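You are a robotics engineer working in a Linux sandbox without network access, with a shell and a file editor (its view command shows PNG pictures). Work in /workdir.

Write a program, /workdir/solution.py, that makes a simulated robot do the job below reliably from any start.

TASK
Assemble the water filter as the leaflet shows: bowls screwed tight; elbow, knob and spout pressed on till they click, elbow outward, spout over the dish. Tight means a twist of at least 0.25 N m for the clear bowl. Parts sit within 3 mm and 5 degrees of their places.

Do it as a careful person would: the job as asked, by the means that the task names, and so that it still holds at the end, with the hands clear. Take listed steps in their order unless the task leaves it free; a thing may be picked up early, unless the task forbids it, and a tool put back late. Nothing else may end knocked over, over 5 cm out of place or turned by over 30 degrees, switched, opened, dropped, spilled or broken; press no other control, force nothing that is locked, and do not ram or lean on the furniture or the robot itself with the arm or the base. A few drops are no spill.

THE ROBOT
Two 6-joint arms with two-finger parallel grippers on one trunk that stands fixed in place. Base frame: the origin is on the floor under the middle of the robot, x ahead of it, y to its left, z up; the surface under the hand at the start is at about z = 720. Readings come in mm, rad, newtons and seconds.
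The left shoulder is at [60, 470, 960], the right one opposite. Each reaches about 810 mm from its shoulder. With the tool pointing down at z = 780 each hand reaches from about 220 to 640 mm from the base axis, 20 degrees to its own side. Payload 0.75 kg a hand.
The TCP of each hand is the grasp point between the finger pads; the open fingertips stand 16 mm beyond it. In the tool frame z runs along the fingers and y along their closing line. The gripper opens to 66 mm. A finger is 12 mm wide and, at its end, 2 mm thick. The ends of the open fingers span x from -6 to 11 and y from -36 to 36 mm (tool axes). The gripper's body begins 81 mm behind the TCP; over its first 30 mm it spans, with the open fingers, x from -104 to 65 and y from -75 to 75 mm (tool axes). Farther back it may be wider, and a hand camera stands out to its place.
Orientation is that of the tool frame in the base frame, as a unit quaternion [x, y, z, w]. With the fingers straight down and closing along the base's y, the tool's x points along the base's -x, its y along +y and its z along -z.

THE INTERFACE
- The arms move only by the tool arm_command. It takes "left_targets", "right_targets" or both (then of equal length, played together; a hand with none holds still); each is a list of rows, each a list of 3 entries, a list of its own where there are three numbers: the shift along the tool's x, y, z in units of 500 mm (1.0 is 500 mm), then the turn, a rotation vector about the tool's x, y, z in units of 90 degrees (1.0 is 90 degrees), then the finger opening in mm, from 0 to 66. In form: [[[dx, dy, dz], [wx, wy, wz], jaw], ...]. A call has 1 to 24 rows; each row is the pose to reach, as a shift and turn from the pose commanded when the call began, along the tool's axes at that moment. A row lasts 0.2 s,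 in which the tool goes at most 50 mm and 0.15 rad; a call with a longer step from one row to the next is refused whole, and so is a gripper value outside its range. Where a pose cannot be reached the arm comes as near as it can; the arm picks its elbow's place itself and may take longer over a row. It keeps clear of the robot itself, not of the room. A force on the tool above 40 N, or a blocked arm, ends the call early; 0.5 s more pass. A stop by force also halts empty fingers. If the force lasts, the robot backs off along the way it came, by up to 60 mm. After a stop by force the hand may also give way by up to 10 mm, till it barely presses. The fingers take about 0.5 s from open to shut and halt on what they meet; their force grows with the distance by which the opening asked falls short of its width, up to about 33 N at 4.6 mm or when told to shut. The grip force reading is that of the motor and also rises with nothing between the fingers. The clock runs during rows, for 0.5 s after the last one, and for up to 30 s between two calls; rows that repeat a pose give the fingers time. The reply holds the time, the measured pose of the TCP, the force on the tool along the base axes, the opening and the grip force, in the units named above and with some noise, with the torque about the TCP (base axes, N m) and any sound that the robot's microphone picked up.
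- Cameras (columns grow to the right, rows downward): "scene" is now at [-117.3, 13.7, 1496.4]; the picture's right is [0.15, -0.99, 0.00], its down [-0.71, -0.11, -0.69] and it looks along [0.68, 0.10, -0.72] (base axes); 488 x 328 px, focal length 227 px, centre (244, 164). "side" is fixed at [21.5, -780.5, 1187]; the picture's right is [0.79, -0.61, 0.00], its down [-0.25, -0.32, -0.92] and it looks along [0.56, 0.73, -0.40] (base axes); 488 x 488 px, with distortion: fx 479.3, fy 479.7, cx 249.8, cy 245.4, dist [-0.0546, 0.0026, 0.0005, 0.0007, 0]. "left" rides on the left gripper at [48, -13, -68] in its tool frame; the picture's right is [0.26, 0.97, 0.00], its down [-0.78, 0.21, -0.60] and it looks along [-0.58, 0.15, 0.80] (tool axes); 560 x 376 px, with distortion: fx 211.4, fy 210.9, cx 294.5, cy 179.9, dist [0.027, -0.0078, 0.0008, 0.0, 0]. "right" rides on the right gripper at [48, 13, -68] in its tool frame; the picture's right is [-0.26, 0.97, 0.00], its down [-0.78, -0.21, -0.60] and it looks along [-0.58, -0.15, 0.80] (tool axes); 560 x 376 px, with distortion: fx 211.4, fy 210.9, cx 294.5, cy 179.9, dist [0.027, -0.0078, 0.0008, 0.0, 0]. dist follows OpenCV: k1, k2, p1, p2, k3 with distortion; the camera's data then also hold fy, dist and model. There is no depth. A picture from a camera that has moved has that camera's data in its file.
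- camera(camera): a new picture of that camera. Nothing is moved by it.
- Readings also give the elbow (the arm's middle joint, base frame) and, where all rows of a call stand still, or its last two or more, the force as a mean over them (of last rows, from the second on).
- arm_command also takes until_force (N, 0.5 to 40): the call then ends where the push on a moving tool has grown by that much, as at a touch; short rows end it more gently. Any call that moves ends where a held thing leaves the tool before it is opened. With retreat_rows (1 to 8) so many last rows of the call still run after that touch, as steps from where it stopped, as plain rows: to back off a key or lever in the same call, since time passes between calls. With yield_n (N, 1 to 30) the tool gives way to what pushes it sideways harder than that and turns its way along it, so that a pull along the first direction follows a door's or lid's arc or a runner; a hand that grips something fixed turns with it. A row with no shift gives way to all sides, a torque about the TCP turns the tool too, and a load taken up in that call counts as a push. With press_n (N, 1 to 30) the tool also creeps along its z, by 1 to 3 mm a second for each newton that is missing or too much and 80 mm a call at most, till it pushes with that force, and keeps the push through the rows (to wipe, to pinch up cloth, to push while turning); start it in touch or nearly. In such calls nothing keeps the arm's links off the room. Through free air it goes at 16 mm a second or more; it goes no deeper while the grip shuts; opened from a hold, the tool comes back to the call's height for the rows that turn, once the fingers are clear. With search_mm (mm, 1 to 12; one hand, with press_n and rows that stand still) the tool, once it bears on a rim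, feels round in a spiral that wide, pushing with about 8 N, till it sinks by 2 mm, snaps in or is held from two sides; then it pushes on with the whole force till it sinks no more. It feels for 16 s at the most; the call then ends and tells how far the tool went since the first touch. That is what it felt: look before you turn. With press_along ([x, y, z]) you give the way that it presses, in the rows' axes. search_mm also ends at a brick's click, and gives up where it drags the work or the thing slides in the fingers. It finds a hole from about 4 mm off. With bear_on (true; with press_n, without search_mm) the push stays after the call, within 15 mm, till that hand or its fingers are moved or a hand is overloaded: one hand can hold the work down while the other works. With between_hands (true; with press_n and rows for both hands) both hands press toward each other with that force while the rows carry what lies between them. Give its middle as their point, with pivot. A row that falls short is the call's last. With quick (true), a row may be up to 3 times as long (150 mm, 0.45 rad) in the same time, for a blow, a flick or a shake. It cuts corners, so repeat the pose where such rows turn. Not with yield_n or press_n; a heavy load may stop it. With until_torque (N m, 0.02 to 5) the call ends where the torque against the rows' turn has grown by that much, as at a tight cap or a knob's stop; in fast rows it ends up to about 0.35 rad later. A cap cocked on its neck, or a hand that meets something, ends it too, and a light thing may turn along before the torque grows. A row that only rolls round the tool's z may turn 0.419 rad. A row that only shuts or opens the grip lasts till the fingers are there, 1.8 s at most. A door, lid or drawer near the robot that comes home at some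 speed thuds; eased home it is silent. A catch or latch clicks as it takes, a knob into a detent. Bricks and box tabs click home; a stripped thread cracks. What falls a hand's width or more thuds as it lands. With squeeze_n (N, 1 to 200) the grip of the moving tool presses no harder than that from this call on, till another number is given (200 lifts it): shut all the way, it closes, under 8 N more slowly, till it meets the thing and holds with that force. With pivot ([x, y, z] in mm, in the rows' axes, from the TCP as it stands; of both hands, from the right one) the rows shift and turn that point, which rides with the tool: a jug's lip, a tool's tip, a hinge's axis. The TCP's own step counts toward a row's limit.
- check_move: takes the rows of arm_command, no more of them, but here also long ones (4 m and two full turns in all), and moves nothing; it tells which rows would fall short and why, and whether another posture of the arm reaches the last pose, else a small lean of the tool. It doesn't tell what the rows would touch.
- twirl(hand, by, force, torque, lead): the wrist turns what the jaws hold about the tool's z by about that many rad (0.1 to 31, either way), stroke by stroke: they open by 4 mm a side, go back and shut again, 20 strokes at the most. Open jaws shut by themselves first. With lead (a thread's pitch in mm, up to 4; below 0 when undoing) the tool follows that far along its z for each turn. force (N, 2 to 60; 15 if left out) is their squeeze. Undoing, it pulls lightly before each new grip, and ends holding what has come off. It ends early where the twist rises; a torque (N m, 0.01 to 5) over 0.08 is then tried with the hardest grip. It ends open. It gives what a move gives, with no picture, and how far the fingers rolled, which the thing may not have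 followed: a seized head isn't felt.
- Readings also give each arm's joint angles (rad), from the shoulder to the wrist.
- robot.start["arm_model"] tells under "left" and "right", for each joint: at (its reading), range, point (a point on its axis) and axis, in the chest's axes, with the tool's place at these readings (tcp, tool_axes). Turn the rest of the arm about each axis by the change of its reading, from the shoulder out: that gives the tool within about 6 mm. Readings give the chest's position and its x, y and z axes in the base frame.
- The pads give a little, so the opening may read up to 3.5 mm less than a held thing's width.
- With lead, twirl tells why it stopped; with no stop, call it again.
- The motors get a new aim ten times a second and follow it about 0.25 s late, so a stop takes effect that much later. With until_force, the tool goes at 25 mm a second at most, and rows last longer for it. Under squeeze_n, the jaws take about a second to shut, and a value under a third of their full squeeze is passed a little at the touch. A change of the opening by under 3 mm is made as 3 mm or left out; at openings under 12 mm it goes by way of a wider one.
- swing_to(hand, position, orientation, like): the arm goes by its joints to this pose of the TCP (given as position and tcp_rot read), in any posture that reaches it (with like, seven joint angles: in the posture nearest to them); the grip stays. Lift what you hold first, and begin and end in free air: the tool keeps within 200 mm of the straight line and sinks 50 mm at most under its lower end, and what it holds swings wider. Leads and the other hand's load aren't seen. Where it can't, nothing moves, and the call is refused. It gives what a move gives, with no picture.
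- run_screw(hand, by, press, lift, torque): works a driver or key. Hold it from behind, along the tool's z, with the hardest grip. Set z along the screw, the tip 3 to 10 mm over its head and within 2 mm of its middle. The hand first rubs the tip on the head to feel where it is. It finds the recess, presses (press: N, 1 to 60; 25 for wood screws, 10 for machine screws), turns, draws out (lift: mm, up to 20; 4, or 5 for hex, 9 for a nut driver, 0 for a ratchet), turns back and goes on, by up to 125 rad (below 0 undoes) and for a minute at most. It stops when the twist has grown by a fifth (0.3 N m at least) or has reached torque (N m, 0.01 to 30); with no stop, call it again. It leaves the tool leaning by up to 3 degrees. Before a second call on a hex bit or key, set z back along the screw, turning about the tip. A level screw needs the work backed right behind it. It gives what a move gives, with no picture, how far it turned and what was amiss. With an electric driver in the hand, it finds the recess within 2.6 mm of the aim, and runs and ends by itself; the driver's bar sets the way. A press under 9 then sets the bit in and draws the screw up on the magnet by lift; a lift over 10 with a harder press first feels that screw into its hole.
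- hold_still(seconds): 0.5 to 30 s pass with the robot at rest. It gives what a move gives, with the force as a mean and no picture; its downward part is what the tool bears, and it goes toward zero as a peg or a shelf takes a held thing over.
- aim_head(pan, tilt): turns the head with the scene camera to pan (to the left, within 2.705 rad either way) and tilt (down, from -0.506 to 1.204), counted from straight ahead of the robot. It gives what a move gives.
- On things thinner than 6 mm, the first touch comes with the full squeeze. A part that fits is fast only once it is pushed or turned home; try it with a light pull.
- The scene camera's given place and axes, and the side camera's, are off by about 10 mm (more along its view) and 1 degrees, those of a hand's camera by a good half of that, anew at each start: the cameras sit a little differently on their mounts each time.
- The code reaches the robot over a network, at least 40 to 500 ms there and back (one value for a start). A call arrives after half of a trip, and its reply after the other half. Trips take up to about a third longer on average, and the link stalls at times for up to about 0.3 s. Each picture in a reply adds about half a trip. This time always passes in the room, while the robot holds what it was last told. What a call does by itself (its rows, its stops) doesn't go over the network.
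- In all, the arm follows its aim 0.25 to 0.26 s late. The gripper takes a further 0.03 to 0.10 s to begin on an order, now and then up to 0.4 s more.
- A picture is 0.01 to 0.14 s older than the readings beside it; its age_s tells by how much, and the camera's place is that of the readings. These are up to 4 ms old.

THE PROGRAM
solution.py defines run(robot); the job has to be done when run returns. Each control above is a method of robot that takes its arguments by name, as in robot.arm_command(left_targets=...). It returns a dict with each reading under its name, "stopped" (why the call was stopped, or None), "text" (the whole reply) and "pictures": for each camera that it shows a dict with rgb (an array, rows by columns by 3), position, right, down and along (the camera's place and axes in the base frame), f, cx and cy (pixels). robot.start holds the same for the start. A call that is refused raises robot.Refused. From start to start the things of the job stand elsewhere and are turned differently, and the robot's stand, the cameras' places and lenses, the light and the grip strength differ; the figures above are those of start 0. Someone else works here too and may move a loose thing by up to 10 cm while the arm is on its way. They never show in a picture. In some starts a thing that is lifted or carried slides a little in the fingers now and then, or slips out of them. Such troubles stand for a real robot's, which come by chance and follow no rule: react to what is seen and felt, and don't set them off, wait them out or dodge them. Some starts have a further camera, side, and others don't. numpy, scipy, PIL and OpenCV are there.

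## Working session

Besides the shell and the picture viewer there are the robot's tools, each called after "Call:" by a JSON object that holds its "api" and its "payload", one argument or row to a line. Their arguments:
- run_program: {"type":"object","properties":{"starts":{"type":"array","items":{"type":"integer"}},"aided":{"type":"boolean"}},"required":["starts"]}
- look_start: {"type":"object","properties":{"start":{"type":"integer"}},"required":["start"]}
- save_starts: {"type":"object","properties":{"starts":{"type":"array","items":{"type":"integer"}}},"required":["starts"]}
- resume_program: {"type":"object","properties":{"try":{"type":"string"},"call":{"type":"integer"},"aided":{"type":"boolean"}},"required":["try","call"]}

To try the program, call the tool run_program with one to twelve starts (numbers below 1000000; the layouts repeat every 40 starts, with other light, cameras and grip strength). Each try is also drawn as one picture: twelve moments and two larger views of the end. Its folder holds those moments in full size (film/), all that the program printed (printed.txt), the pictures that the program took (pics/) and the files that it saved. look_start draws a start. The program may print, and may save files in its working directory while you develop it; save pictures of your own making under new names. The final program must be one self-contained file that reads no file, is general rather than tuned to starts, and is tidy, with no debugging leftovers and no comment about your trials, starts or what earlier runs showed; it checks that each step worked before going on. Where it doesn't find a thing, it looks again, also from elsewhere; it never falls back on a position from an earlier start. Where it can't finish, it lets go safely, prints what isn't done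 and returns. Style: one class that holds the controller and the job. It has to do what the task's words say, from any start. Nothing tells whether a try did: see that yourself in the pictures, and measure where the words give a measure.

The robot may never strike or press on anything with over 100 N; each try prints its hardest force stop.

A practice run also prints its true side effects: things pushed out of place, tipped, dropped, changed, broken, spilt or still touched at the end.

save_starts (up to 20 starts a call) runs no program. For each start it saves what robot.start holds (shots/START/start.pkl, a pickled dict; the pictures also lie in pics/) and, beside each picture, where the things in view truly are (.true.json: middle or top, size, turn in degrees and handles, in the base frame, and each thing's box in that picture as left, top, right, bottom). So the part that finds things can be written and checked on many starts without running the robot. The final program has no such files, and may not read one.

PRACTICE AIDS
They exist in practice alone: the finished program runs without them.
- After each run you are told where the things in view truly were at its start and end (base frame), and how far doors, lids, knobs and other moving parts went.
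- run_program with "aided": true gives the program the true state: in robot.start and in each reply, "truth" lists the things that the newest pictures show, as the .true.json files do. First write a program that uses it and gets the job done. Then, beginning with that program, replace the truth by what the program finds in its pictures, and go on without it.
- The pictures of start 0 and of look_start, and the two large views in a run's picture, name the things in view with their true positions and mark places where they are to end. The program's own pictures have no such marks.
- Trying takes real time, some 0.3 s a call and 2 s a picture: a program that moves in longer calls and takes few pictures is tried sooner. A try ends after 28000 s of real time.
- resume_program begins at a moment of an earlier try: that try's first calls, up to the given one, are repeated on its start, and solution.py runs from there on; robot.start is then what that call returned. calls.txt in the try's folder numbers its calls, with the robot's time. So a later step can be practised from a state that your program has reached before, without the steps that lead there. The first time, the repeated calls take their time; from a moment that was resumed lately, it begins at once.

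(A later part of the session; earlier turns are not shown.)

```bash
cd /workdir && cat dev/src/f_plan.py dev/src/g_handle.py
```

```text
    # ------------------------------------------------------------ planning

    def obstacles(self, without=()):
        """The room and pose of all that stands about."""
        things = [(thing.kind.room, thing.pose) for thing in self.things
                  if thing.pose is not None and not any(thing is other for other in without)]
        return [(BASE.room, self.base), (BENCH, np.eye(4))] + self.fixtures + things

    @staticmethod
    def gaps(points, radii, obstacles):
        """The gap between each ball and the nearest obstacle, up to 30 mm."""
        gap = np.minimum(points[..., 2] - TABLE - radii, 30)
        radii, (x, y, z) = np.broadcast_to(radii, gap.shape), np.moveaxis(points, -1, 0).copy()
        reach = radii + 30
        for room, pose in obstacles:
            corners, pad = carry(pose, room.balls[:, :3]), room.balls[:, 3].max() + 2
            low, high = corners.min(0) - pad, corners.max(0) + pad
            near = (z - reach < high[2]) & (y + reach > low[1]) & (y - reach < high[1]) & (x + reach > low[0]) & (x - reach < high[0])
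            if near.any():
                gap[near] = np.minimum(gap[near], distance(room, carry(inv(pose), points[near])) - radii[near])
        return gap

    def clearance(self, arm, q, balls, obstacles):
        """The least gap around the forearm and the balls that ride with the tool, for each posture."""
        frames = links(arm.root + arm.errors[:3], q + arm.errors[3:9])
        points = np.concatenate([carry(frames[-1], balls[:, :3]), carry(frames[2], np.outer((-50, -110, -170), Z))], -2)
        return self.gaps(points, np.r_[balls[:, 3], 40, 40, 40], obstacles).min(-1)

    def swept_balls(self, arm):
        balls = hand_balls(arm.side, min(arm.jaw, 66) if arm.load is None else arm.load.width)
        if arm.load is None:
            return balls
        load = arm.load.thing.kind.room.balls
        return np.r_[balls, np.c_[carry(arm.load.pose, load[:, :3]), load[:, 3]]]

    @staticmethod
    def strain(q):
        """A cost that grows as a posture nears the arm's limits."""
        room = np.minimum(q - LOW, HIGH - q)
        cost = (np.maximum(1 - room / [0.3, 0.2, 0.45, 0.4, 0.35, 0.8], 0) ** 2).sum(-1)
        return np.where(room.min(-1) > 0, 2 * cost + 0.03 * (q[..., 3] ** 2 + q[..., 5] ** 2), np.inf)

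    def route(self, arm, goal):
        """A fine path in joint space that keeps clear of everything, through random waypoints if need be.

        Away from its ends it stays above the loose parts, since any of them may have been moved.
        """
        ends, balls = np.array([self.joints(arm), goal]), self.swept_balls(arm)
        obstacles, lever = self.obstacles([arm.load.thing] if arm.load else []), [600, 600, 500, 200, 280, 110]

        def room(q):
            height = (carry(self.tool(arm, q), balls[:, :3])[..., 2] - balls[:, 3]).min(-1) - TABLE
            return np.c_[self.clearance(arm, q, balls, obstacles), height]

        spread = self.random.uniform([-0.2, -0.6, -0.35, -0.2, -0.35, -0.2], [0.2, 0, 0.35, 0.2, 0.35, 0.2], (80, 6))
        share = np.clip(self.random.uniform(-0.7, 1.7, (80, 1)), 0, 1)
        nodes = ends[0] + share * (ends[1] - ends[0]) + spread * self.random.uniform(0.2, 1, (80, 1))
        raised = (ends + np.arange(0.08, 0.5, 0.08)[:, None, None] * [0, -1, 0, 0, 0.5, 0]).reshape(-1, 6)
        nodes = np.clip(np.r_[raised, nodes], LOW, HIGH)
        nodes, at_ends = np.r_[ends, [arm.home], nodes[(room(nodes) > [20, 115]).all(1)]], room(ends) - [1, 8]
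        lengths, checked = norm((nodes[:, None] - nodes) * lever) + 60, set()
        for _ in range(400):
            total, before = dijkstra(lengths, indices=1, return_predecessors=True)
            node, path = 0, []
            while node != 1 and np.isfinite(total[0]):
                leg = node, before[node]
                path.append(np.linspace(*nodes[list(leg)], int(lengths[leg] / 12)))
                if leg not in checked:
                    away = norm((path[-1][:, None] - ends) * lever)[..., None]
                    if (room(path[-1]) < np.minimum((at_ends + away * [0.1, 0.45]).min(1), [18, 110])).any():
                        lengths[leg] = lengths[leg[::-1]] = 0
                        break
                    checked.add(leg)
                node = leg[1]
            if node == 1:
                return np.concatenate(path)
        raise Trouble('there is no free way for the arm')

    def travel(self, arm, goal):
        """Goes to a posture through free air, the other arm out of the way."""
        for other in self.arms:
            if other is not arm and norm(self.joints(other) - other.home) > 0.15:
                self.follow(other, self.route(other, other.home), afresh=not other.adrift)
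                self.swing(other, other.home)
        if self.follow(arm, self.route(arm, goal), 30 if arm.load else 42, afresh=not arm.adrift):
            raise Trouble('the arm met something on its way')

    def handling_costs(self, arm, thing, poses, rise, others):
        """For each pose of a thing and each hold on it, a cost and the tool's pose. A round thing is held from its best side."""
        kind = thing.kind
        T = poses[:, None, None] @ spin(2, AROUND if kind.symmetric else [0.0]) @ kind.holds[:, None]
        q = self.solve(arm, np.stack([T, T @ shift(-STAND_OFF / 2 * Z), T @ shift(-STAND_OFF * Z), shift(rise * Z) @ T]))
        cost = self.strain(q).max(0) + np.where(np.abs(q - q[0]).max((0, -1)) > 1.0, np.inf, 0) + 0.6 * (1 + T[..., 2, 2])
        cost += (self.self_collisions(arm, kind) + kind.penalties / 2)[:, None]
        for width in np.unique(kind.widths):
            balls = hand_balls(arm.side, opening_for(width))
            for stage in range(4):
                live = np.argwhere(np.isfinite(cost) & (kind.widths[:, None] == width))
                for batch in (tuple(live[first:first + 2000].T) for first in range(0, len(live), 2000)):
                    gap = self.clearance(arm, q[stage][batch], balls, others)
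                    cost[batch] += np.where(gap < 1.2, np.inf, (stage == 0) * 3 / np.maximum(gap, 1))
        return cost.min(2), np.take_along_axis(T, cost.argmin(2)[..., None, None, None], 2)[:, :, 0]

    @staticmethod
    def self_collisions(arm, kind):
        """Infinite for the holds in which the open hand would touch the thing itself."""
        balls = np.array([hand_balls(arm.side, opening_for(width)) for width in kind.widths])
        gaps = [distance(kind.room, carry(kind.holds @ shift(-back * Z), balls[..., :3])) - balls[..., 3] for back in (0, 15, 30)]
        return np.where(np.min(gaps, (0, 2)) < 2, np.inf, 0)

    def stopovers(self, thing, others):
        """Poses in which a thing can be set down to be taken anew, at roomy places that both hands reach well."""
        kind = thing.kind
        places = block(np.arange(200, 700, 12.0), np.arange(-500, 500, 12.0), TABLE + 3)
        room = np.min([distance(other, carry(inv(pose), places)) for other, pose in others] + [inside(self.table, places) - 12], 0)
        room[room < np.abs(kind.room.balls[:, 1]).max() + 16] = -np.inf
        away, sites = np.array([norm(places - arm.root) for arm in self.arms]), []
        near = np.abs(away.min(0) - 500) + norm(places - thing.pose[:3, 3]) / 4
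        for cost in 6 * [away.max(0), near]:
            best = np.argmin(cost - 3 * np.minimum(room, 100 if cost is near else 60))
            if room[best] > 0:
                sites.append(places[best] - 3 * Z)
                room[norm(places - places[best]) < 70] = -np.inf
        poses = [np.zeros((0, 4, 4))]
        for rest in kind.rests[:2 if thing.name == 'spout' else 3]:
            upright = rest[2, 2] > 0.9
            if upright or abs(thing.pose[2, 2]) < 0.5 and (kind.symmetric or rest[2, 1] * thing.pose[2, 1] > 0):
                yaws = spin(2, [0.0] if upright and kind.symmetric else AROUND[::2])
                poses += [shift(site) @ yaws @ shift(-carry(rest, kind.middle) * [1, 1, 0]) @ rest for site in sites[:12 if len(yaws) == 1 else 7]]
        poses = np.concatenate(poses)
        points = carry(poses, kind.room.balls[:, :3])
        free = (self.gaps(points + 20 * Z, 16, [(other, shift(20 * Z) @ pose) for other, pose in others]) > 0) & (inside(self.table, points) > 20)
        return np.r_[poses[free.all(1)], self.base @ thing.seat @ spin(2, AROUND[2::2] if thing.name == 'spout' else AROUND[:0])]

    def plan(self, thing, later=None, early=False):
        """The next move of a thing toward its seat: the arm, the hold, and where it is taken and put.

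        later holds the obstacles as they will be at the thing's turn. An early move is made before they are there.
        """
        kind, now = thing.kind, self.obstacles([thing])
        later, balls = later or now, kind.room.balls

        def options(poses, rise, others):
            return [np.stack(part) for part in zip(*(self.handling_costs(arm, thing, poses, rise, others) for arm in self.arms))]

        sunk = max(TABLE - (carry(thing.pose, balls[:, :3])[:, 2] - balls[:, 3]).min(), 0)
        poses = np.array([shift(sunk * Z) @ thing.pose, shift(kind.drop * Z) @ self.base @ thing.seat])
        take, take_at = options(poses[:1], LIFT, now if early else later)
        put, put_at = options(poses[1:], kind.rise, later)
        for arm, cost in zip(self.arms, put):
            _, y, z = carry(inv(arm.mount) @ inv(kind.holds), np.zeros(3)).T
            cost += 4 * np.clip((np.abs(y) / np.maximum(z, 1) - 0.45) / 0.3, 0, 1)
        costs = first = np.concatenate([take, put + (np.inf if early else 0)], 1)
        if (early or (take + put).min() > REGRASP + 1.5) and thing.name != 'ring':
            poses = np.r_[poses, self.stopovers(thing, now + later if early else later)]
            via, via_at = options(poses[2:], LIFT, later)
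            costs = np.concatenate([take + np.inf, put, via], 1)
            via, via_at = options(poses[2:], LIFT, now) if early else (via, via_at)
            first, put_at = np.concatenate([first, via], 1), np.concatenate([put_at, via_at], 1)
        legs = np.array([(take + first).min((0, 2))] + [(costs[:, i, None] + costs).min((0, 2)) for i in range(1, len(poses))]) + REGRASP
        total, before = dijkstra(np.where(np.isfinite(legs), legs, 0).T, indices=1, return_predecessors=True)
        if not np.isfinite(total[0]):
            return NS(cost=np.inf)
        to = before[0]
        side, hold = np.unravel_index((take[:, 0] + first[:, to]).argmin(), take[:, 0].shape)
        return NS(cost=total[0] - REGRASP, arm=self.arms[side], hold=hold, grip=inv(poses[0]) @ take_at[side, 0, hold],
                  put=put_at[side, to - 1, hold], stopover=None if to == 1 else poses[to],
                  on_base=norm(poses[to, :2, 3] - poses[1, :2, 3]) < 1, leg=legs[0, to] - REGRASP)

    def obstacles_at_turn(self, thing):
        """The obstacles once all that goes on before this thing is in its seat."""
        before = self.order[:[other is thing for other in self.order].index(True)]
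        return self.obstacles(before + [thing]) + [(other.kind.room, self.base @ other.seat) for other in before]

    # ------------------------------------------------------------ taking and putting

    def screens(self, thing):
        """The shapes that may hide a thing, or the base, from a camera."""
        near = [(other.kind.form, other.pose) for other in self.things
                if other is not thing and other.pose is not None and other.name != 'ring']
        return near + ([(BASE.form, self.base)] if thing else [])

    def refit(self, views, thing, guess, mm=10, degrees=10, reaches=(14, 8, 5, 3, 2)):
        """Fits a resting thing, which is free to slide and turn on the table and hardly else."""
        tilt = dict(spout=6, elbow=5).get(thing.name, 1.5)
        return fit(views, thing.kind.form, guess, belief((mm, mm, tilt), (tilt, tilt, degrees), inv(guess) @ shift(guess[:3, 3])), reaches, self.screens(thing))

    def take(self, thing, move):
        arm, kind = move.arm, thing.kind
        hold, width = move.grip, kind.widths[move.hold]
        arm.jaw = opening_for(width)
        self.travel(arm, self.solve(arm, thing.pose @ hold @ shift(-STAND_OFF * Z)))
        for back in (25, 0):
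            view = self.look(arm)
            result = self.refit([view], thing, thing.pose, *((10, 10) if back else (3, 4, (6, 3, 2))))
            self.note('close', thing.name, result.share, result.count, untwist(inv(thing.pose) @ result.pose) * [1, 1, 1, 57, 57, 57], view=view, fits=[result])
            if result.share < 0.4:
                raise Trouble(f'the {thing.name} is not where it was')
            thing.pose = result.pose
            if back:
                self.glide(arm, thing.pose @ hold @ shift(-back * Z))
        self.arrive(arm, thing.pose @ hold, 8 * Z, self.tool(arm)[:3, 2], 0.9)
        self.set_jaw(arm, 0, squeeze_n=kind.squeeze)
        pose = inv(self.tool(arm)) @ thing.pose
        pose[1, 3] -= carry(pose @ hold, PAD)[1]
        arm.load = NS(thing=thing, pose=pose, width=width)
        self.note('gripped', self.reading(arm, 'width'), self.reading(arm, 'grasp_force'))
        self.glide(arm, shift(LIFT * Z) @ self.tool(arm))
        self.check_load(arm)

    def check_load(self, arm, mm=3, degrees=5):
        """Sees how the load sits between the pads, where it may have slid or swung."""
        load, view = arm.load, self.look(arm)
        if not max(load.width - 6, 1.5) < view.width < load.width + 4:
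            raise Trouble(f'the {load.thing.name} is not in the hand')
        known = belief((mm, 0.4, mm), (degrees / 3, degrees, degrees / 3), inv(load.pose) @ shift(PAD))
        result = fit([view], load.thing.kind.form, view.tool @ load.pose, known, (14, 8, 5, 3, 2))
        self.note('held', load.thing.name, result.share, result.count, untwist(inv(view.tool @ load.pose) @ result.pose) * [1, 1, 1, 57, 57, 57],
                  self.reading(arm, 'width'), view=view, fits=[result])
        if result.share > 0.35:
            load.pose = inv(view.tool) @ result.pose
        load.thing.pose = view.tool @ load.pose
        return view

    def check_base(self, view):
        result = fit([view], BASE.form, self.base, belief(2, 0.4), (8, 5, 3, 2), self.screens(None))
        self.note('base', result.share, result.count, untwist(inv(self.base) @ result.pose) * [1, 1, 1, 57, 57, 57], view=view, fits=[result])
        return result.pose

    def track_base(self, view):
        """Follows the base, which slides under a light push, and all that sits on it."""
        seen = self.check_base(view)
        self.base = shift([*seen[:2, 3], TABLE]) @ spin(2, untwist(seen)[5])
        for thing in self.things:
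            if thing.done:
                thing.pose = self.base @ thing.seat
        return seen

    def aligned(self, arm, seat):
        """The tool pose that has the load on this seat, turned as it is now if it is round."""
        if arm.load.thing.kind.symmetric:
            seat = frame(seat[:3, 3], seat[:3, 2], (self.tool(arm) @ arm.load.pose)[:3, 0])
        return seat @ inv(arm.load.pose)

    def hover(self, move, height):
        """Brings the load to this height over where it is to go, and returns the tool pose that would put it there."""
        arm, thing = move.arm, move.arm.load.thing
        kind, place = thing.kind, self.base @ thing.seat if move.stopover is None else move.stopover
        place = frame(place[:3, 3], place[:3, 2], (move.put @ arm.load.pose if kind.symmetric else place)[:3, 0])
        seat, above = inv(self.base) @ place, shift((kind.drop + kind.rise if move.on_base else LIFT) * Z)
        self.travel(arm, self.solve(arm, above @ place @ inv(arm.load.pose)))
        view = self.check_load(arm, 2, 3)
        goal = (self.track_base(view) @ seat if move.on_base else place) @ inv(arm.load.pose)
        self.glide(arm, above @ goal)
        if height is not None:
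            self.arrive(arm, shift(height * Z) @ goal, arm.load.pose[:3, 3], -Z, 0.6 if move.on_base else 2)
        return goal

    def release(self, arm):
        load, arm.load = arm.load, None
        load.thing.pose = self.tool(arm) @ load.pose
        self.set_jaw(arm, opening_for(load.width))
        self.glide(arm, self.tool(arm) @ shift(-STAND_OFF * Z))
        self.swing(arm, self.joints(arm))

    def set_down(self, move):
        self.hover(move, PEG_TOP - DECK + 7 if move.on_base else 8)
        self.press(move.arm, 2, 6)
        self.release(move.arm)

    def hook_ring(self, move):
        """Hooks the ring's far side over the neck, draws it snug and levels it."""
        arm = move.arm
        goal = self.hover(move, None)
        centre = (goal @ arm.load.pose)[:3, 3]
        held = unit((carry(goal, PAD) - centre) * [1, 1, 0])
        far = frame(centre - 25 * held, Z, held)
        stages = [far @ shift([-slack, 0, NECK_TOP - DECK + height]) @ spin(1, -np.radians(tilt)) @ inv(far) @ goal
                  for tilt, height, slack in ((10, 5, 2.5), (10, -3, 2.5), (10, -3, -2), (4, -3, -2))]
        self.arrive(arm, stages[0], arm.load.pose[:3, 3], -Z)
        for stage in stages[1:]:
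            self.glide(arm, stage, 3)
        arm.load = None
        self.set_jaw(arm, 12)
        self.glide(arm, shift(LIFT * Z) @ self.tool(arm))

    # ------------------------------------------------------------ the job

    def prepare(self):
        views = self.calibrate()
        self.things = [NS(name=name, kind=KINDS[name], pose=None, seat=None, done=False) for name in [*KINDS] + 2 * ['ring', 'bowl']]
        self.survey(self.things, views)
        self.fixtures = []
        self.order = []
        for names in (['ring'], ['sediment', 'carbon', 'ceramic'], ['bowl']):
            things = [thing for name in names for thing in sorted(self.named(name), key=lambda thing: -thing.pose[1, 3])]
            for thing, y in zip(things, NECKS):
                thing.seat = shift([0, y, DECK + 4 * (thing.name == 'bowl')])
            self.order += things
        for name, seat in SEATS.items():
            self.order += self.named(name)
            self.order[-1].seat = seat
```

```bash
cd /workdir && cat dev/src/b_vis.py
```

```text
# ---------------------------------------------------------------- seeing

# Log brightness, red over green, blue over green, and the spreads of brightness and hue.
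COLOURS = dict(white=(0.6, 0, 0, 0.4, 0.15), shade=(-0.1, 0, 0, 0.4, 0.15), grey=(0.25, 0, 0.02, 0.6, 0.14),
               black=(-1.3, -0.05, 0, 0.5, 0.18), slate=(-0.8, -0.04, 0.04, 0.45, 0.15), chrome=(0.1, 0, 0, 1.5, 0.14),
               blue=(-0.3, -0.55, 0.5, 0.7, 0.28), red=(-0.25, 0.98, -0.1, 0.6, 0.33), orange=(-0.4, 0.5, -0.5, 0.6, 0.25),
               green=(-0.45, -0.8, -0.5, 0.6, 0.28), brass=(-0.2, 0.25, -0.9, 0.6, 0.35), wood=(-0.25, 0.35, -0.42, 0.6, 0.2),
               table=(-0.15, -0.235, -0.2, 0.5, 0.12), glass=(-0.45, -0.26, -0.11, 0.3, 0.08), finger=(-1.5, 0, 0, 0.6, 0.3))
NAMES = list(COLOURS)
TONES = np.array(list(COLOURS.values()), np.float32)
BLUR = 0.3  # Pixels by which an outline looks drawn in.


def tone(rgb):
    log = np.log(rgb + 0.08)
    return np.stack([np.log(rgb.mean(-1) + 0.02), log[..., 0] - log[..., 1], log[..., 2] - log[..., 1]], -1)


def likeness(tones, known):
    """How like a known colour the tones are, from 0 to 1."""
    d = tones - known[..., :3]
    d = (d[..., 0] / known[..., 3]) ** 2 + (d[..., 1] ** 2 + d[..., 2] ** 2) / known[..., 4] ** 2
    return 1 / (1 + 0.5 * d + 0.25 * d * d)


def shape(rounds=(), boxes=(), tubes=(), lines=(), step=3.0):
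    """The edges and solids of a thing, as short pieces of rounded creases between two faces.

    rounds: foot, axis, length, radius, bore, bevel, colours of side, end and bore, and letters
    for what shows (side, foot, top; in capitals, the bore's rim). boxes: corners, bevel, colour.
    tubes: points, radius, colour. lines: ends, outward direction, number of pieces, colour.
    """
    rows, solids = [], []

    def add(points, tangent, face_a, face_b, radius, colour_a, colour_b):
        rest = np.tile([radius, NAMES.index(colour_a), NAMES.index(colour_b)], (len(points), 1))
        rows.append(np.hstack([points] + [np.broadcast_to(v, points.shape) for v in (tangent, face_a, face_b)] + [rest]))

    def along(length):
        count = max(1, round(length / step))
        return (np.arange(count)[:, None] + 0.5) / count

    for foot, axis, length, radius, bore, bevel, colours, shows in rounds:
        side, end, inner = (colours.split() * 3)[:3]
        foot, axis = np.array(foot, float), unit(axis)
        turn = 2 * np.pi * along(max(2 * np.pi * radius, 12 * step))
        across = unit(cross(axis, X if abs(axis[0]) < 0.9 else Y))
        out = np.cos(turn) * across + np.sin(turn) * cross(axis, across)
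        solids.append(np.r_[foot, axis, length, radius, bore])
        if 's' in shows:
            add(foot + axis * length * along(length), axis, 0, 0, radius, side, side)
        for letter, centre, up in (('f', foot, -axis), ('t', foot + axis * length, axis)):
            if letter in shows:
                add(centre - up * bevel + out * (radius - bevel), cross(axis, out), up, out, bevel, end, side)
            if letter.upper() in shows:
                add(centre + out * bore, cross(axis, out), up, -out, 0, end, inner)
    for low, high, bevel, colour in boxes:
        low, size = np.add(low, bevel), np.subtract(high, low) - 2 * bevel
        for i, s, t in zip(*mesh(range(3), (0, 1), (0, 1))):
            e, f, g = np.roll(np.eye(3), -i, 0)
            if i == 2 or (t, s)[i]:
                add(low + size * (s * f + t * g + e * along(size[i] / 2)), e, f * (2 * s - 1), g * (2 * t - 1), bevel, colour, colour)
    for points, radius, colour in tubes:
            add(a + (b - a) * along(norm(b - a)), unit(b - a), 0, 0, radius, colour, colour)
            solids.append(np.r_[a, unit(b - a), norm(b - a), radius, 0])
    for a, b, out, count, colour in lines:
        add(a + (b - a) * along(count * step), unit(b - a), out, out, 0, colour, colour)
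    A = np.concatenate(rows)
    return NS(points=A[:, :3], tangent=A[:, 3:6], face_a=A[:, 6:9], face_b=A[:, 9:12], radius=A[:, 12:13],
              colour_a=A[:, 13].astype(int), colour_b=A[:, 14].astype(int), solids=np.reshape(solids, (-1, 9)),
              boxes=[(np.add(low, 0.4 * bevel), np.subtract(high, 0.4 * bevel)) for low, high, bevel, _ in boxes])


def hidden(form, eye, points, grow=-0.3):
    """Which points the solids of a shape hide from the eye."""
    ray, far = unit(points - eye), norm(points - eye)[:, None] - 0.7
    foot, axis, (length, radius, bore) = form.solids[:, :3], form.solids[:, 3:6], form.solids[:, 6:].T
    start = eye - foot
    start_z, ray_z = dot(start, axis), ray @ axis.T + 1e-9
    slope = np.maximum(1 - ray_z ** 2, 1e-9)
    middle, miss = (ray_z * start_z - ray @ start.T) / slope, dot(start, start) - start_z ** 2
    wall, hole = (np.sqrt(np.maximum(middle ** 2 - (miss - r * r) / slope, 0))
                  for r in (radius + grow, np.maximum(bore - grow, 0) * (bore > 0)))
    ends = np.array([-grow - start_z, length + grow - start_z])[:, None] / ray_z
    enter = np.maximum(np.maximum(ends.min(0), middle - wall), 0)
    leave = np.minimum(np.minimum(ends.max(0), middle + wall), far)
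    hollow = np.maximum(np.minimum(leave, middle + hole) - np.maximum(enter, middle - hole), 0)
    covered = (leave - enter - hollow > 0.05).any(1)
    for low, high in form.boxes:
        ends = np.array([low - grow - eye, high + grow - eye])[:, None] / (ray + 1e-9)
        covered |= np.minimum(ends.max(0).min(1), far[:, 0]) > np.maximum(ends.min(0).max(1), 0)
    return covered


def contour(form, eye, keep=None):
    """The outlines and the borders between colours that a shape shows to the eye."""
    view = eye - form.points
    view -= form.tangent * dot(view, form.tangent)[:, None]
    sine, view = np.minimum(form.radius / (norm(view)[:, None] + 1e-9), 1), unit(view)
    aside, count = cross(form.tangent, view) * np.sqrt(1 - sine ** 2), len(view)
    normal = np.concatenate([sine * view + aside, sine * view - aside, unit(form.face_a + form.face_b)])
    source, facing_a, facing_b = np.arange(3 * count) % count, dot(view, form.face_a), dot(view, form.face_b)
    points = form.points[source] + normal * form.radius[source]
    out = np.concatenate([normal[:2 * count], form.face_b - form.face_a])
    colour = np.concatenate([np.where(facing_a > 0, form.colour_a, form.colour_b)] * 2 + [form.colour_a])
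    if keep is None:
        shown = (dot(normal, form.face_a[source]) >= 0) & (dot(normal, form.face_b[source]) >= 0)
        shown[2 * count:] = (facing_a > 0.1) & (facing_b > 0.1) & (form.colour_a != form.colour_b)
        keep = np.flatnonzero(shown)
        keep = keep[~hidden(form, eye, points[keep])]
    return NS(points=points[keep], tangent=form.tangent[source[keep]], out=out[keep], colour=colour[keep], keep=keep)


def table_colour(rgb):
    """The mean colour of the green table in a picture, which serves as white balance."""
    pixels = rgb[::3, ::3].reshape(-1, 3).astype(np.float32) + 1
    red, blue = np.log(pixels[:, [0, 2]] / pixels[:, 1:2]).T
    green = (red + blue < -0.33) & (red < -0.1) & (red > -0.7) & (blue < -0.05) & (pixels[:, 1] > 45)
    return np.median(pixels[green], 0) if green.mean() > 0.02 else None


def camera_pose(picture):
    return frame(np.array(picture['position'], float), picture['along'], picture['right'])


def make_view(picture, table):
    """A picture in balanced colours, with its lens and its camera's pose as the robot gives it."""
    rgb = cv2.GaussianBlur(picture['rgb'].astype(np.float32), (0, 0), 0.6) * np.float32([0.77, 1, 0.8] / table)
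    return NS(rgb=rgb, focal=np.array([picture['f'], picture.get('fy', picture['f'])]),
              centre=np.array([picture['cx'], picture['cy']]) - 0.5, dist=picture.get('dist', np.zeros(5)),
              pose=camera_pose(picture), free=np.ones(rgb.shape[:2], np.uint8))


def project(view, points):
    """The pixels of points in the camera's frame."""
    depth = np.maximum(points[..., 2], 1.0)
    x, y = points[..., 0] / depth, points[..., 1] / depth
    r, (k1, k2, p1, p2, k3) = np.minimum(x * x + y * y, 4), view.dist
    gain = 1 + r * (k1 + r * (k2 + r * k3))
    return np.stack([x * gain + 2 * p1 * x * y + p2 * (r + 2 * x * x),
                     y * gain + 2 * p2 * x * y + p1 * (r + 2 * y * y)], -1) * view.focal + view.centre


def sample(image, pixels):
    pixels = pixels.astype(np.float32)
    values = cv2.remap(image, pixels.reshape(-1, *pixels.shape[-2:]), None, cv2.INTER_LINEAR)
    return values.reshape(pixels.shape[:-1] + image.shape[2:])


def find_edges(view, form, T, reach, others=()):
    """Seeks a shape's edges within reach pixels. T and the poses of others are in the camera's frame."""
    lines = contour(form, inv(T)[:3, 3])
    points, turn = carry(T, lines.points), T[:3, :3].T
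    pixels = project(view, points)
    tangent, out = (project(view, points + 0.1 * v @ turn) - pixels for v in (lines.tangent, lines.out))
    normal = unit(tangent[:, ::-1] * [1, -1])
    normal *= np.sign(dot(normal, out))[:, None]
    seen = (points[:, 2] > 15) & (pixels > 3).all(1) & (pixels < np.array(view.free.shape[::-1]) - 4).all(1)
    if seen.any():
        seen &= sample(view.free, pixels) > 0
    for other, pose in others:
        seen[seen] = ~hidden(other, inv(pose)[:3, 3], carry(inv(pose), points[seen]), 1.0)
    edges = NS(points=lines.points[seen], normal=normal[seen], at=pixels[seen], keep=lines.keep[seen],
               colour=lines.colour[seen], size=10 * norm(tangent[seen]), weight=np.zeros(seen.sum()))
    if not seen.any():
        return edges
    steps = np.arange(-reach - 2, reach + 3.0)
    probes = edges.at[:, None] + steps[:, None] * edges.normal[:, None]
    rgb, free = sample(view.rgb, probes), sample(view.free, probes) > 0
    like, slope = likeness(tone(rgb), TONES[edges.colour][:, None]), norm(rgb[:, 2:] - rgb[:, :-2])
    before, here, after = slope[:, :-2], slope[:, 1:-1], slope[:, 2:]
    leaves_colour = np.maximum(like[:, :-4], like[:, 1:-3]) - np.minimum(like[:, 4:], like[:, 3:-1])
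    score = np.clip(3 * leaves_colour, 0, 1) * np.minimum(here / 0.25, 1)
    score *= (here >= before) & (here > after) & free[:, :-4] & free[:, 4:]
    best = np.arange(len(score)), np.argmax(score * np.exp(-0.5 * (steps[2:-2] / (0.7 * reach + 0.5)) ** 2), 1)
    fine = 0.5 * (before - after)[best] / np.minimum((before - 2 * here + after)[best], -1e-6)
    edges.weight = score[best] * (score[best] > 0.1)
    edges.at = edges.at + (steps[2:-2][best[1]] + (fine + BLUR) * (edges.weight > 0))[:, None] * edges.normal
    return edges


def misses(view, edges, T):
    """How many pixels each edge is missed by, and how a twist of the shape changes that."""
    points = carry(T, edges.points)
    pixels = project(view, points + 0.01 * np.r_[np.zeros((1, 3)), T[:3, :3].T][:, None])
    slope = 100 * dot(edges.normal, pixels[1:] - pixels[0]).T
    return dot(edges.normal, edges.at - pixels[0]), np.c_[slope, cross(edges.points, slope)]


def fit(views, form, guess, known, reaches=(12, 8, 5, 3, 2), others=(), start=None):
    """Moves a shape till its edges lie on those in the views. known is the information on the guess."""
    T, eyes = guess if start is None else start, [inv(view.pose) for view in views]
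    for reach in reaches:
        found = [find_edges(view, form, eye @ T, reach, [(f, eye @ pose) for f, pose in others])
                 for view, eye in zip(views, eyes)]
        trust = np.concatenate([edges.weight * np.minimum(edges.size / 1.5, 1) for edges in found])
        if (trust > 0).sum() < 6:
            return NS(pose=T, share=0.0, count=0, info=0 * known, edges=found)
        for scale in (0.6, 0.3, 0.25):
            miss, J = map(np.concatenate, zip(*(misses(v, e, eye @ T) for v, e, eye in zip(views, found, eyes))))
            weighted = J.T * trust / ((1 + (miss / (scale * reach)) ** 2) * (0.7 + 0.15 * reach)) ** 2
            T = T @ twist(np.linalg.solve(weighted @ J + known, weighted @ miss - known @ untwist(inv(guess) @ T)))
    hit = (trust > 0) & (np.abs(miss) < 1.2)
    return NS(pose=T, share=hit.mean(), count=int(hit.sum()), info=weighted @ J, edges=found)


def finger_lines(width, depth):
    """For each finger its outer edge and its pad's far edge, at these depths behind the tip."""
    depth = np.asarray(depth, float)[:, None]
    outer = [8.2, width / 2 + 2.08, 16] + depth * [0.203, 0.435, -1]
    pad = [-1.5, width / 2 - 0.07, 16] + depth * [-0.363, 0.101, -1]
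    return [(side, outer * [1, side, 1], pad * [1, side, 1]) for side in (1, -1)]


def finger_shape(width):
    lines = []
    for side, outer, pad in finger_lines(width, (0, 2, 45, 55)):
        lines += [(outer[1], outer[2], X, 30, 'finger'), (pad[1], pad[3], -side * Y, 30, 'finger'),
                  (pad[0] + 6.7 * X, pad[0] + 1.7 * X, Z, 10, 'finger')]
    return shape(lines=lines)


def mask_fingers(view, mount, width):
    for _, outer, pad in finger_lines(width, np.linspace(0, 80, 9)):
        points = carry(inv(mount), np.r_[outer, pad, outer[:1] - 2 * X])
        hull = cv2.convexHull(project(view, points[points[:, 2] > 4]).round().astype(np.int32))
        cv2.fillConvexPoly(view.free, hull, 0)
        cv2.polylines(view.free, [hull], True, 0, 3)


# ---------------------------------------------------------------- the table as a chart

CELL, MARGIN = 4.0, 70


def chart(views, low=(100, -760), high=(940, 720)):
    """Cells on the table, and for each how far the views agree on a colour at some height over it."""
    cells = np.stack(np.meshgrid(*map(np.arange, low, high, (CELL, CELL)), indexing='ij'), -1).astype(np.float32)

    @lru_cache(3)
    def layer(height):
        seen = []
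        for view in views:
            local = carry(inv(view.pose), np.dstack([cells, np.full(cells.shape[:2], TABLE + height)])).astype(np.float32)
            pixels, far = project(view, local), norm(local)
            weight = sample(view.free, pixels) * (local[..., 2] > 0.45 * far) * (400 / np.maximum(far, 250)) ** 3
            seen.append((weight > 0.03, weight[weight > 0.03], tone(sample(view.rgb, pixels)[weight > 0.03])))
        return seen

    @lru_cache(None)
    def agreement(colour, height):
        total, count = np.zeros((2,) + cells.shape[:2], np.float32)
        for where, weight, tones in layer(height):
            total[where] += weight * likeness(tones, TONES[NAMES.index(colour)])
            count[where] += weight
        return np.pad(total / (count + 0.02), MARGIN)

    return NS(cells=cells, agreement=agreement)


def table_top(table):
    """The outline of the green table top on a chart."""
    green = table.agreement('table', 0)[MARGIN:-MARGIN, MARGIN:-MARGIN] > 0.45
    green = cv2.morphologyEx(green.astype(np.uint8), cv2.MORPH_OPEN, np.ones((9, 9), np.uint8))
    return cv2.boxPoints(cv2.minAreaRect(table.cells[green > 0]))


def inside(outline, places):
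    """How far places lie within a rectangle."""
    inward = unit(np.roll(outline, -1, 0) - outline)
    return dot(places[..., None, :2] - outline, inward).min(-1)


def match(table, kind, rest, yaws, count, outline=None):
    """The poses, with their scores, at which a thing's probes (colour, weight, points) best find their colours.

    Each eighth of a turn gives its own best places, so that a thing's look-alike turns are all tried.
    """
    rows, columns = table.cells.shape[:2]
    rest, scores = shift(-carry(rest, kind.middle) * [1, 1, 0]) @ rest, np.zeros((len(yaws), rows, columns), np.float32)
    spots = [(2 * round(z / 2) if z < 12 else 6 * round(z / 6), x, y, colour, weight / len(points))
             for colour, weight, points in kind.probes for x, y, z in carry(rest, points)]
    for height, x, y, colour, weight in sorted(spots):
        seen = weight * table.agreement(colour, max(height, 0))
        for score, (i, j) in zip(scores, (carry(spin(2, yaws), [x, y, 0])[:, :2] / CELL + MARGIN).round().astype(int)):
            score += seen[i:i + rows, j:j + columns]
    if outline is not None:
        scores *= inside(outline, table.cells) > 5
    found = []
    for sector in np.array_split(np.arange(len(yaws)), min(8, len(yaws))):
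        score, yaw = scores[sector].max(0), yaws[sector][scores[sector].argmax(0)]
        peaks = np.argwhere((score == cv2.dilate(score, np.ones((11, 11), np.uint8))) & (score > 0.15))
        for i, j in peaks[np.argsort(-score[tuple(peaks.T)])[:count]]:
            found.append((score[i, j], shift([*table.cells[i, j], TABLE]) @ spin(2, yaw[i, j]) @ rest))
    return found


def best_of(found, count):
    return sorted(found, key=lambda entry: -entry[0])[:count]


def visibility(view, points):
    """The share of the points that lie in the free part of a view."""
    local = carry(inv(view.pose), points)
    return np.mean(sample(view.free, project(view, local)) * (local[:, 2] > 0.45 * norm(local)))
```

```bash
cd /workdir && cat dev/harness.py dev/build.py solution.py; cat tmp/p1.py; ls runs/025_*; for s in 99 62 77; do echo == $s; grep -E "found|errors|mount" runs/025_start$s/log.txt | cut -c1-150; done
```

```text
import pickle,time,os,sys,copy,traceback
from show import *
import job
class Counted:
    def __init__(s,robot,n=0): s.r=robot; s.n=n; s.start=robot.start; s.Refused=robot.Refused; s.truth=robot.start.get('truth'); s.log=[]; s.pic=None; s.wait=0
    def __getattr__(s,name):
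        f=getattr(s.r,name)
        def call(**kw):
            t=time.time(); r=f(**kw); s.n+=1; s.wait+=time.time()-t
            if r.get('truth'): s.truth=r['truth']
            if name=='camera': s.pic=r['pictures'][kw['camera']]
            else:
                o={k:(len(v) if k.endswith('targets') else np.round(v,2).tolist() if isinstance(v,(list,float)) else v) for k,v in kw.items()}
                with open('calls_dev.txt','a') as g: g.write(f"#{s.n} {name} {o} :: {r['text']}\n".replace('\n',' | ')+'\n')
            return r
        return call
def fmt(w):
    if isinstance(w,(float,np.floating)): return f'{w:.2f}'
    if isinstance(w,np.ndarray): return '['+' '.join(f'{x:.1f}' if abs(x)>=3 else f'{x:.2f}' for x in w.ravel())+']'
    return str(w)
class Dev(job.FilterAssembly):
    def __init__(s,robot,resume=None):
        s.t0=time.time()
        if not resume: super().__init__(Counted(robot))
        else:
            s.robot=Counted(robot)
            st=pickle.load(open(f'/workdir/runs/{resume[0]}/state{resume[1]}.pkl','rb')); s.__dict__.update(st); s.robot.n=resume[1]
    def note(s,*words,view=None,fits=(),loud=False):
        line=f'#{s.robot.n} '+' '.join(fmt(w) for w in words)
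        with open('log.txt','a') as f: f.write(line+'\n')
        if loud: print(line)
        if view is not None:
            os.makedirs('ov',exist_ok=True); im=draw(view,fits,2)
            cv2.imwrite(f"ov/{s.robot.n:04d}_{words[0].split()[0]}.jpg",(im[::-1,::-1] if hasattr(view,'arm') else im)[...,::-1],[1,92])
    def follow(s,arm,path,*a,**k):
        q0,aim0,tr0=s.joints(arm),arm.aim.copy(),arm.trend.copy(); r=super().follow(arm,path,*a,**k)
        with open('servo.pkl','ab') as f: pickle.dump(dict(n=s.robot.n,arm=arm.name,q0=q0,goal=path[-1],q1=s.joints(arm),aim0=aim0,aim1=arm.aim,tr0=tr0,tr1=arm.trend,k=k,stop=r,adrift=arm.adrift,F=s.reading(arm,'wrist_force')),f)
        return r
    def look(s,c):
        v=super().look(c); v.raw=s.robot.pic; v.truth=s.robot.truth; return v
    def say(s,*w,**k): s.note(*w,loud=True,**k)
    def checkpoint(s,tag=''):
        pickle.dump({k:v for k,v in s.__dict__.items() if k not in('robot','t0') and not callable(v)},open(f'state{s.robot.n}.pkl','wb')); s.note('checkpoint',tag)
    def keep(s,view,tag=''):
        "save a view for offline work"
        d=NS(picture=view.raw,table=s.tables[view.arm.name if hasattr(view,'arm') else 'scene'],pose=view.pose,tag=tag,n=s.robot.n,truth=view.truth,base=s.base,
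             **(dict(arm=view.arm.name,mount=view.arm.mount,q=view.q,width=view.width) if hasattr(view,'arm') else {}))
        with open('views.pkl','ab') as f: pickle.dump(d,f)
    def true(s,name):
        return [t for t in s.robot.start['truth'] if name in t['name']]
    def done(s): print(f'calls {s.robot.n} real {time.time()-s.t0:.0f}s cpu {time.process_time():.0f}s sim {s.reply["clock"]}')
def load_views(run):
    out=[]
    with open(f'/workdir/runs/{run}/views.pkl','rb') as f:
        while True:
            try: d=pickle.load(f)
            except EOFError: return out
            V=make_view(d.picture,d.table); V.__dict__.update({k:v for k,v in d.__dict__.items() if k!='picture'}); V.raw=d.picture['rgb']
            if hasattr(d,'mount'): mask_fingers(V,d.mount,d.width)
            out.append(V)
NAMEMAP={'red seal ring':'ring','sediment candle':'sediment','carbon candle':'carbon','ceramic candle':'ceramic','drip dish':'dish','drip grid':'grid','clear bowl':'bowl','blue inlet elbow':'elbow','green knob':'knob','chrome spout':'spout'}
def true_world(J,truth,off=(0,0,0)):
    "things from truth; lying ones get candidate poses"
    J.things=[]; J.fixtures=[]
    for t in truth:
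        c=np.array(t['centre'])+off
        if t['name']=='leaflet': J.fixtures.append((LEAFLET,shift([c[0],c[1],720])@spin(2,np.radians(t['yaw']+90))@shift([-96,0,0])@spin(1,np.radians(27))))
        if t['name'] not in NAMEMAP: continue
        n=NAMEMAP[t['name']]; mid=dict(elbow=(8.3,0,17),spout=(35,0,78)).get(n,(0,0,t['size'][2]/2))
        th=NS(name=n,kind=KINDS[n],true=t,pose=shift(c-mid),options=None,seat=None,done=False)
        if t['tilt']>20:
            th.options=[shift(c)@spin(2,y)@spin(1,np.radians(t['tilt']))@spin(2,r)@shift(-np.array(mid)) for y in np.radians(t['yaw']+np.arange(0,360,90 if n=='bowl' else 30)) for r in((0,) if n=='bowl' else (np.pi/2,-np.pi/2))]; th.pose=th.options[0]
        J.things.append(th)
def seats(J):
    by=lambda n:sorted([t for t in J.things if t.name==n],key=lambda t:-t.pose[1,3])
    for y,r,c,b in zip(NECKS,by('ring'),('sediment','carbon','ceramic'),by('bowl')):
        r.seat=shift([0,y,DECK]); by(c)[0].seat=shift([0,y,DECK]); b.seat=shift([0,y,DECK+4])
    by('elbow')[0].seat=shift([*INLET,DECK])@spin(2,np.pi/2); by('knob')[0].seat=shift([*TAP,DECK]); by('dish')[0].seat=shift([*SEAT,TRAY]); by('grid')[0].seat=shift([*SEAT,TRAY+19])
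    by('spout')[0].seat=shift([*OUTLET,DECK])@spin(2,np.arctan2(SEAT[1]-OUTLET[1],SEAT[0]-OUTLET[0])); return by
def cheat(J):
    "initial world from truth, lying things resolved by edge fits in two views"
    tr=J.robot.start['truth']; true_world(J,tr,np.r_[J.base[:2,3]-J.true('base')[0]['centre'][:2],0]); J.fixtures.append((STAND,J.base@shift([95,-326,0])))
    for a in J.arms:
        V=[]
        for T in(pointing([400,330*a.side,960],-0.2*a.side,0.0),pointing([500,330*a.side,930],-0.4*a.side,0.1),pointing([430,160*a.side,940],-0.5*a.side,0.1)):
            J.travel(a,J.solve(a,T)); V.append(J.look(a)); J.keep(V[-1],'survey')
        for th in J.things:
            if th.options and (th.name=='bowl')==(a.side>0):
                F=max((J.refit(V,th,T,reaches=(10,6,3,2)) for T in th.options),key=lambda F:F.count); th.pose=F.pose; J.note('found',th.name,F.share,F.count,F.pose[:3,3],F.pose[:3,2],th.true['yaw'])
    seats(J)
def named(J,n): return sorted([t for t in J.things if t.name==n],key=lambda t:-(t.seat[1,3]))
def state(J,a,tag=''):
    r=J.reply; J.say(tag,'stop',r['stopped'],'tcp',J.tool(a)[:3,3],*(['load',untwist(inv(J.base@a.load.thing.seat)@J.tool(a)@a.load.pose)*[1,1,1,57,57,57]] if a.load else []),'F',J.reading(a,'wrist_force'),'M',J.reading(a,'moment'),'w',J.reading(a,'width'),J.reading(a,'grasp_force'),
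        ' | '.join(l for l in r['text'].split('\n') if not l.startswith(('left_','right_','chest','head','clock'))))
def where(J,a,n):
    J.look(a); b=np.array(J.true('base')[0]['centre'])
    for t in J.robot.truth:
        if n in t['name'] or 'base' in t['name']: J.say('  truth',t['name'],np.array(t['centre'])-b+[0,0,26],t['yaw'],t['tilt'],t['foot_top_z'])
def resume(robot,run,n):
    J=Dev(robot,(run,n))
    for t in J.things: t.kind=KINDS[t.name]
    for a in J.arms:
        if not hasattr(a,'given_mount'):
            a.given_mount=inv(J.read_pose(a))@camera_pose(robot.camera(camera=a.name)['pictures'][a.name]); J.robot.n+=1; a.lag=LAG.copy(); a.lag_info=np.tile(np.diag([1, 10, 4, 100.0]), (6, 1, 1))
        if a.load: a.load.thing.kind=KINDS[a.load.thing.name]
    return J
def state(J,a,tag=''):
    r=J.reply; J.say(tag,'tcp',J.tool(a)[:3,3]-J.base[:3,3],*(['load',untwist(inv(J.base@a.load.thing.seat)@J.tool(a)@a.load.pose)*[1,1,1,57,57,57]] if a.load else []),'F',J.reading(a,'wrist_force'),'M',J.reading(a,'moment'),'w',J.reading(a,'width'),J.reading(a,'grasp_force'),
        ' | '.join(l for l in r['text'].split('\n') if not l.startswith(('left','right','chest','head','clock','stops so'))))
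def rel(J,names):
    "truth of the things in the newest picture, relative to the base's origin"
    b=[t for t in J.robot.truth if 'base' in t['name']]
    if not b: return 'no base'
    b=b[0]; B=shift([*b['centre'][:2],720])@spin(2,np.radians(b['yaw']+90))
    return f"base {b['centre'][:2]} {b['yaw']} "+' '.join(f"{t['name'].split()[-1]}{carry(inv(B),np.array(t['centre'])).round().astype(int).tolist()} y{t['yaw']:.0f} t{t['tilt']}" for t in J.robot.truth if any(n in t['name'] for n in names) and norm(carry(inv(B),np.array(t['centre']))[:1])<45 and abs(carry(inv(B),np.array(t['centre']))[1])<230)
def fetch(J,th):
    "take the thing, via stopovers, until the move to its seat is next"
    for k in range(8):
        m=J.plan(th)
        if not np.isfinite(m.cost): raise Trouble('no plan')
        J.note('plan',th.name,m.arm.name,m.cost,m.leg,m.hold,np.degrees(angle(m.put[:3,2],-Z)),m.stopover is None)
        try:
            J.take(th,m)
            if m.stopover is None: return m
            J.set_down(m); state(J,m.arm,'set down')
        except Trouble as e:
            J.say('trouble',e); m.arm.load=None; J.seek(th)
    raise Trouble('gave up')
import glob,sys
def text(): return ''.join(open(f).read() for f in sorted(glob.glob('/workdir/dev/src/*.py')))
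if __name__=='__main__':
    open('/workdir/dev/job.py','w').write(text()); compile(text(),'job.py','exec'); print(text().count('\n'),'lines')
import sys; sys.path.insert(0,'/workdir/dev')
from harness import *
def tb(J,a,*n):
    v=J.look(a); J.note('pic',view=v); J.keep(v); J.say('   ',rel(J,n)); return v
def run(robot):
    s=int(os.getcwd().split('start')[-1]); J=Dev(robot); J.prepare(); J.checkpoint('surveyed')
    if s%40 in(19,27):
        th=J.order[0]; m=fetch(J,th); a=m.arm; J.hook_ring(m); th.done=True; J.track_base(tb(J,a,'ring'))
        th=J.order[3]; m=fetch(J,th); a=m.arm; J.hover(m,30); J.press(a,6,search_mm=4); state(J,a,'candle'); J.release(a); th.done=True; J.track_base(tb(J,a,'candle'))
        th=J.order[6]; m=fetch(J,th); a=m.arm; g=J.hover(m,99); state(J,a,'hover')
        J.arrive(a,shift(60*Z)@g,a.load.pose[:3,3],-Z,1); J.arrive(a,shift(20*Z)@g,a.load.pose[:3,3],-Z); state(J,a,'low'); tb(J,a,'bowl')
        J.press(a,5,search_mm=3); state(J,a,'search'); J.release(a); J.track_base(tb(J,a,'bowl'))
        seat=J.base@th.seat; th.pose=shift(8*Z)@seat; a.jaw=66
        T=pointing(seat[:3,3]+96*Z,-0.8,0)@shift([-2.5,0,0]); J.travel(a,J.solve(a,shift(50*Z)@T)); B0=J.base; T=J.track_base(tb(J,a,'bowl'))@inv(B0)@T
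        J.arrive(a,T,8*Z,-Z); state(J,a,'top'); J.checkpoint('top')
        for i in range(4):
            J.reply=J.robot.twirl(hand=a.name,by=3.14,force=15,torque=0.3,lead=3); state(J,a,'twirl'); tb(J,a,'bowl')
    else:
        for n,h,f in(('knob',21,25),('dish',14,5),('grid',12,5),('spout',21,25),('elbow',21,25)):
          try:
            th=J.named(n)[0]; m=fetch(J,th); a=m.arm; J.hover(m,h); state(J,a,n); tb(J,a,n)
            J.press(a,5,search_mm=3); state(J,a,'search')
            if f>5: tb(J,a,n); J.press(a,f,10); state(J,a,'press')
            J.release(a); th.done=True; J.track_base(tb(J,a,n))
          except Trouble as e: J.say('FAILED',n,e); break
    J.done()
import sys; sys.path.insert(0,'/workdir/dev')
from harness import *
from multiprocessing import Pool
RUNS=[49,50,58,61,71,40,43,59,55,44,78,69]
def load(s):
    import glob
    J=job.FilterAssembly.__new__(job.FilterAssembly); J.__dict__.update(pickle.load(open(glob.glob(f'/workdir/runs/024_start{s}/state*.pkl')[0],'rb')))
    T,J.table=pickle.load(open(f'/workdir/tmp/found{s}.pkl','rb')); J.things=[NS(name=n,kind=KINDS[n],pose=p,seat=None,done=False) for n,p in T]; J.fixtures=[]; seats(J)
    J.order=named(J,'ring')+[J.named(n)[0] for n in('sediment','carbon','ceramic')]+named(J,'bowl')+[J.named(n)[0] for n in('elbow','knob','dish','grid','spout')]
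    return J
tl=lambda T:int(round(np.degrees(angle(T[:3,2],-Z))))
def leg(th,m): return f"{m.arm.name[0].upper()}{m.leg:.1f}({tl(th.pose@m.grip)},{tl(m.put)})"
def one(s):
    J=load(s); out=f'{s}'; t0=time.time()
    for th in J.order[3:]:
        L=J.obstacles_at_turn(th); c=J.plan(th,L).cost
        if c>7:
            m=J.plan(th,L,True)
            if m.cost<c-1: out+=f' early {th.name[:3]} {c:.1f}>{m.cost:.1f} {leg(th,m)}'; th.pose=m.stopover
    for th in J.order:
        o=f' {th.name[:3]}:'
        for k in range(4):
            m=J.plan(th)
            if not np.isfinite(m.cost): o+='NONE'; break
            o+=leg(th,m)
            if m.stopover is None: break
            th.pose=m.stopover
        if k or m.cost>3.5: out+=o
        th.pose=J.base@th.seat; th.done=True
    return out+f' {time.time()-t0:.0f}s'
if __name__=='__main__':
    for o in Pool(2).imap(one,[int(a) for a in sys.argv[1:]] or RUNS): print(o)
runs/025_start62:
calls.txt
calls_dev.txt
film
film.png
log.txt
pics
printed.txt
servo.pkl
solution.py

runs/025_start67:
calls.txt
calls_dev.txt
film
film.png
log.txt
pics
printed.txt
servo.pkl
solution.py

runs/025_start77:
calls.txt
calls_dev.txt
film
film.png
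log.txt
pics
printed.txt
servo.pkl
solution.py

runs/025_start99:
calls.txt
calls_dev.txt
film
film.png
log.txt
pics
printed.txt
servo.pkl
solution.py
== 99
#9 mount left 0.96 [2.33 5.2 -4.3 -0.19 -0.79 0.90]
#29 errors left [0.00 0.00 -2.43 0.00 -0.07 -0.12 1.55 -0.47 0.78 0.16 -0.04 0.19 0.21 0.24 0.00] [0.86 0.33 1.00 0.96 0.48 0.76 0.58 0.58 0.62 1.03] 
#53 mount right 0.96 [2.84 4.2 -5.9 0.67 -0.85 -0.27]
#75 errors right [1.57 -0.41 -1.25 -0.73 -0.17 -0.14 3.2 -0.72 1.53 -0.32 -0.53 0.02 -0.05 0.12 0.01] [0.86 0.33 1.00 0.96 0.49 0.76 0.58 0.58 0.62 1.
== 62
#9 mount left 0.95 [1.18 -0.60 -13.6 1.17 -0.22 -1.05]
#29 errors left [0.00 -0.00 -1.18 0.00 -0.10 0.16 0.25 0.57 3.1 0.15 -0.03 -0.01 0.08 0.11 0.02] [0.75 1.01 0.71 0.50 0.89 1.07 0.80 0.68 0.47 1.06] [
#53 mount right 0.96 [6.0 1.74 -10.5 -0.53 1.03 -1.29]
#77 errors right [0.51 0.01 -1.34 -0.22 0.07 0.04 1.07 0.93 -2.07 -0.05 -0.22 0.12 -0.02 -0.02 -0.01] [0.75 1.01 0.71 0.50 0.89 1.07 0.80 0.68 0.48 1.
== 77
#9 mount left 0.99 [7.3 0.27 -4.4 0.32 0.22 -0.59]
#30 errors left [-0.00 -0.00 -1.73 0.00 0.03 -0.06 2.43 -0.03 1.97 -0.55 -0.28 0.02 0.11 -0.01 0.01] [0.40 0.69 0.60 0.59 0.51 0.62 0.89 0.88 0.61 0.9
#54 mount right 0.97 [-2.56 -2.09 2.53 -1.12 -0.53 -0.35]
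#76 errors right [2.21 -1.49 -2.49 -0.67 -0.14 -0.28 2.94 0.77 0.13 0.15 0.40 0.12 -0.16 0.10 0.00] [0.39 0.69 0.59 0.60 0.52 0.63 0.88 0.88 0.61 0.92
```

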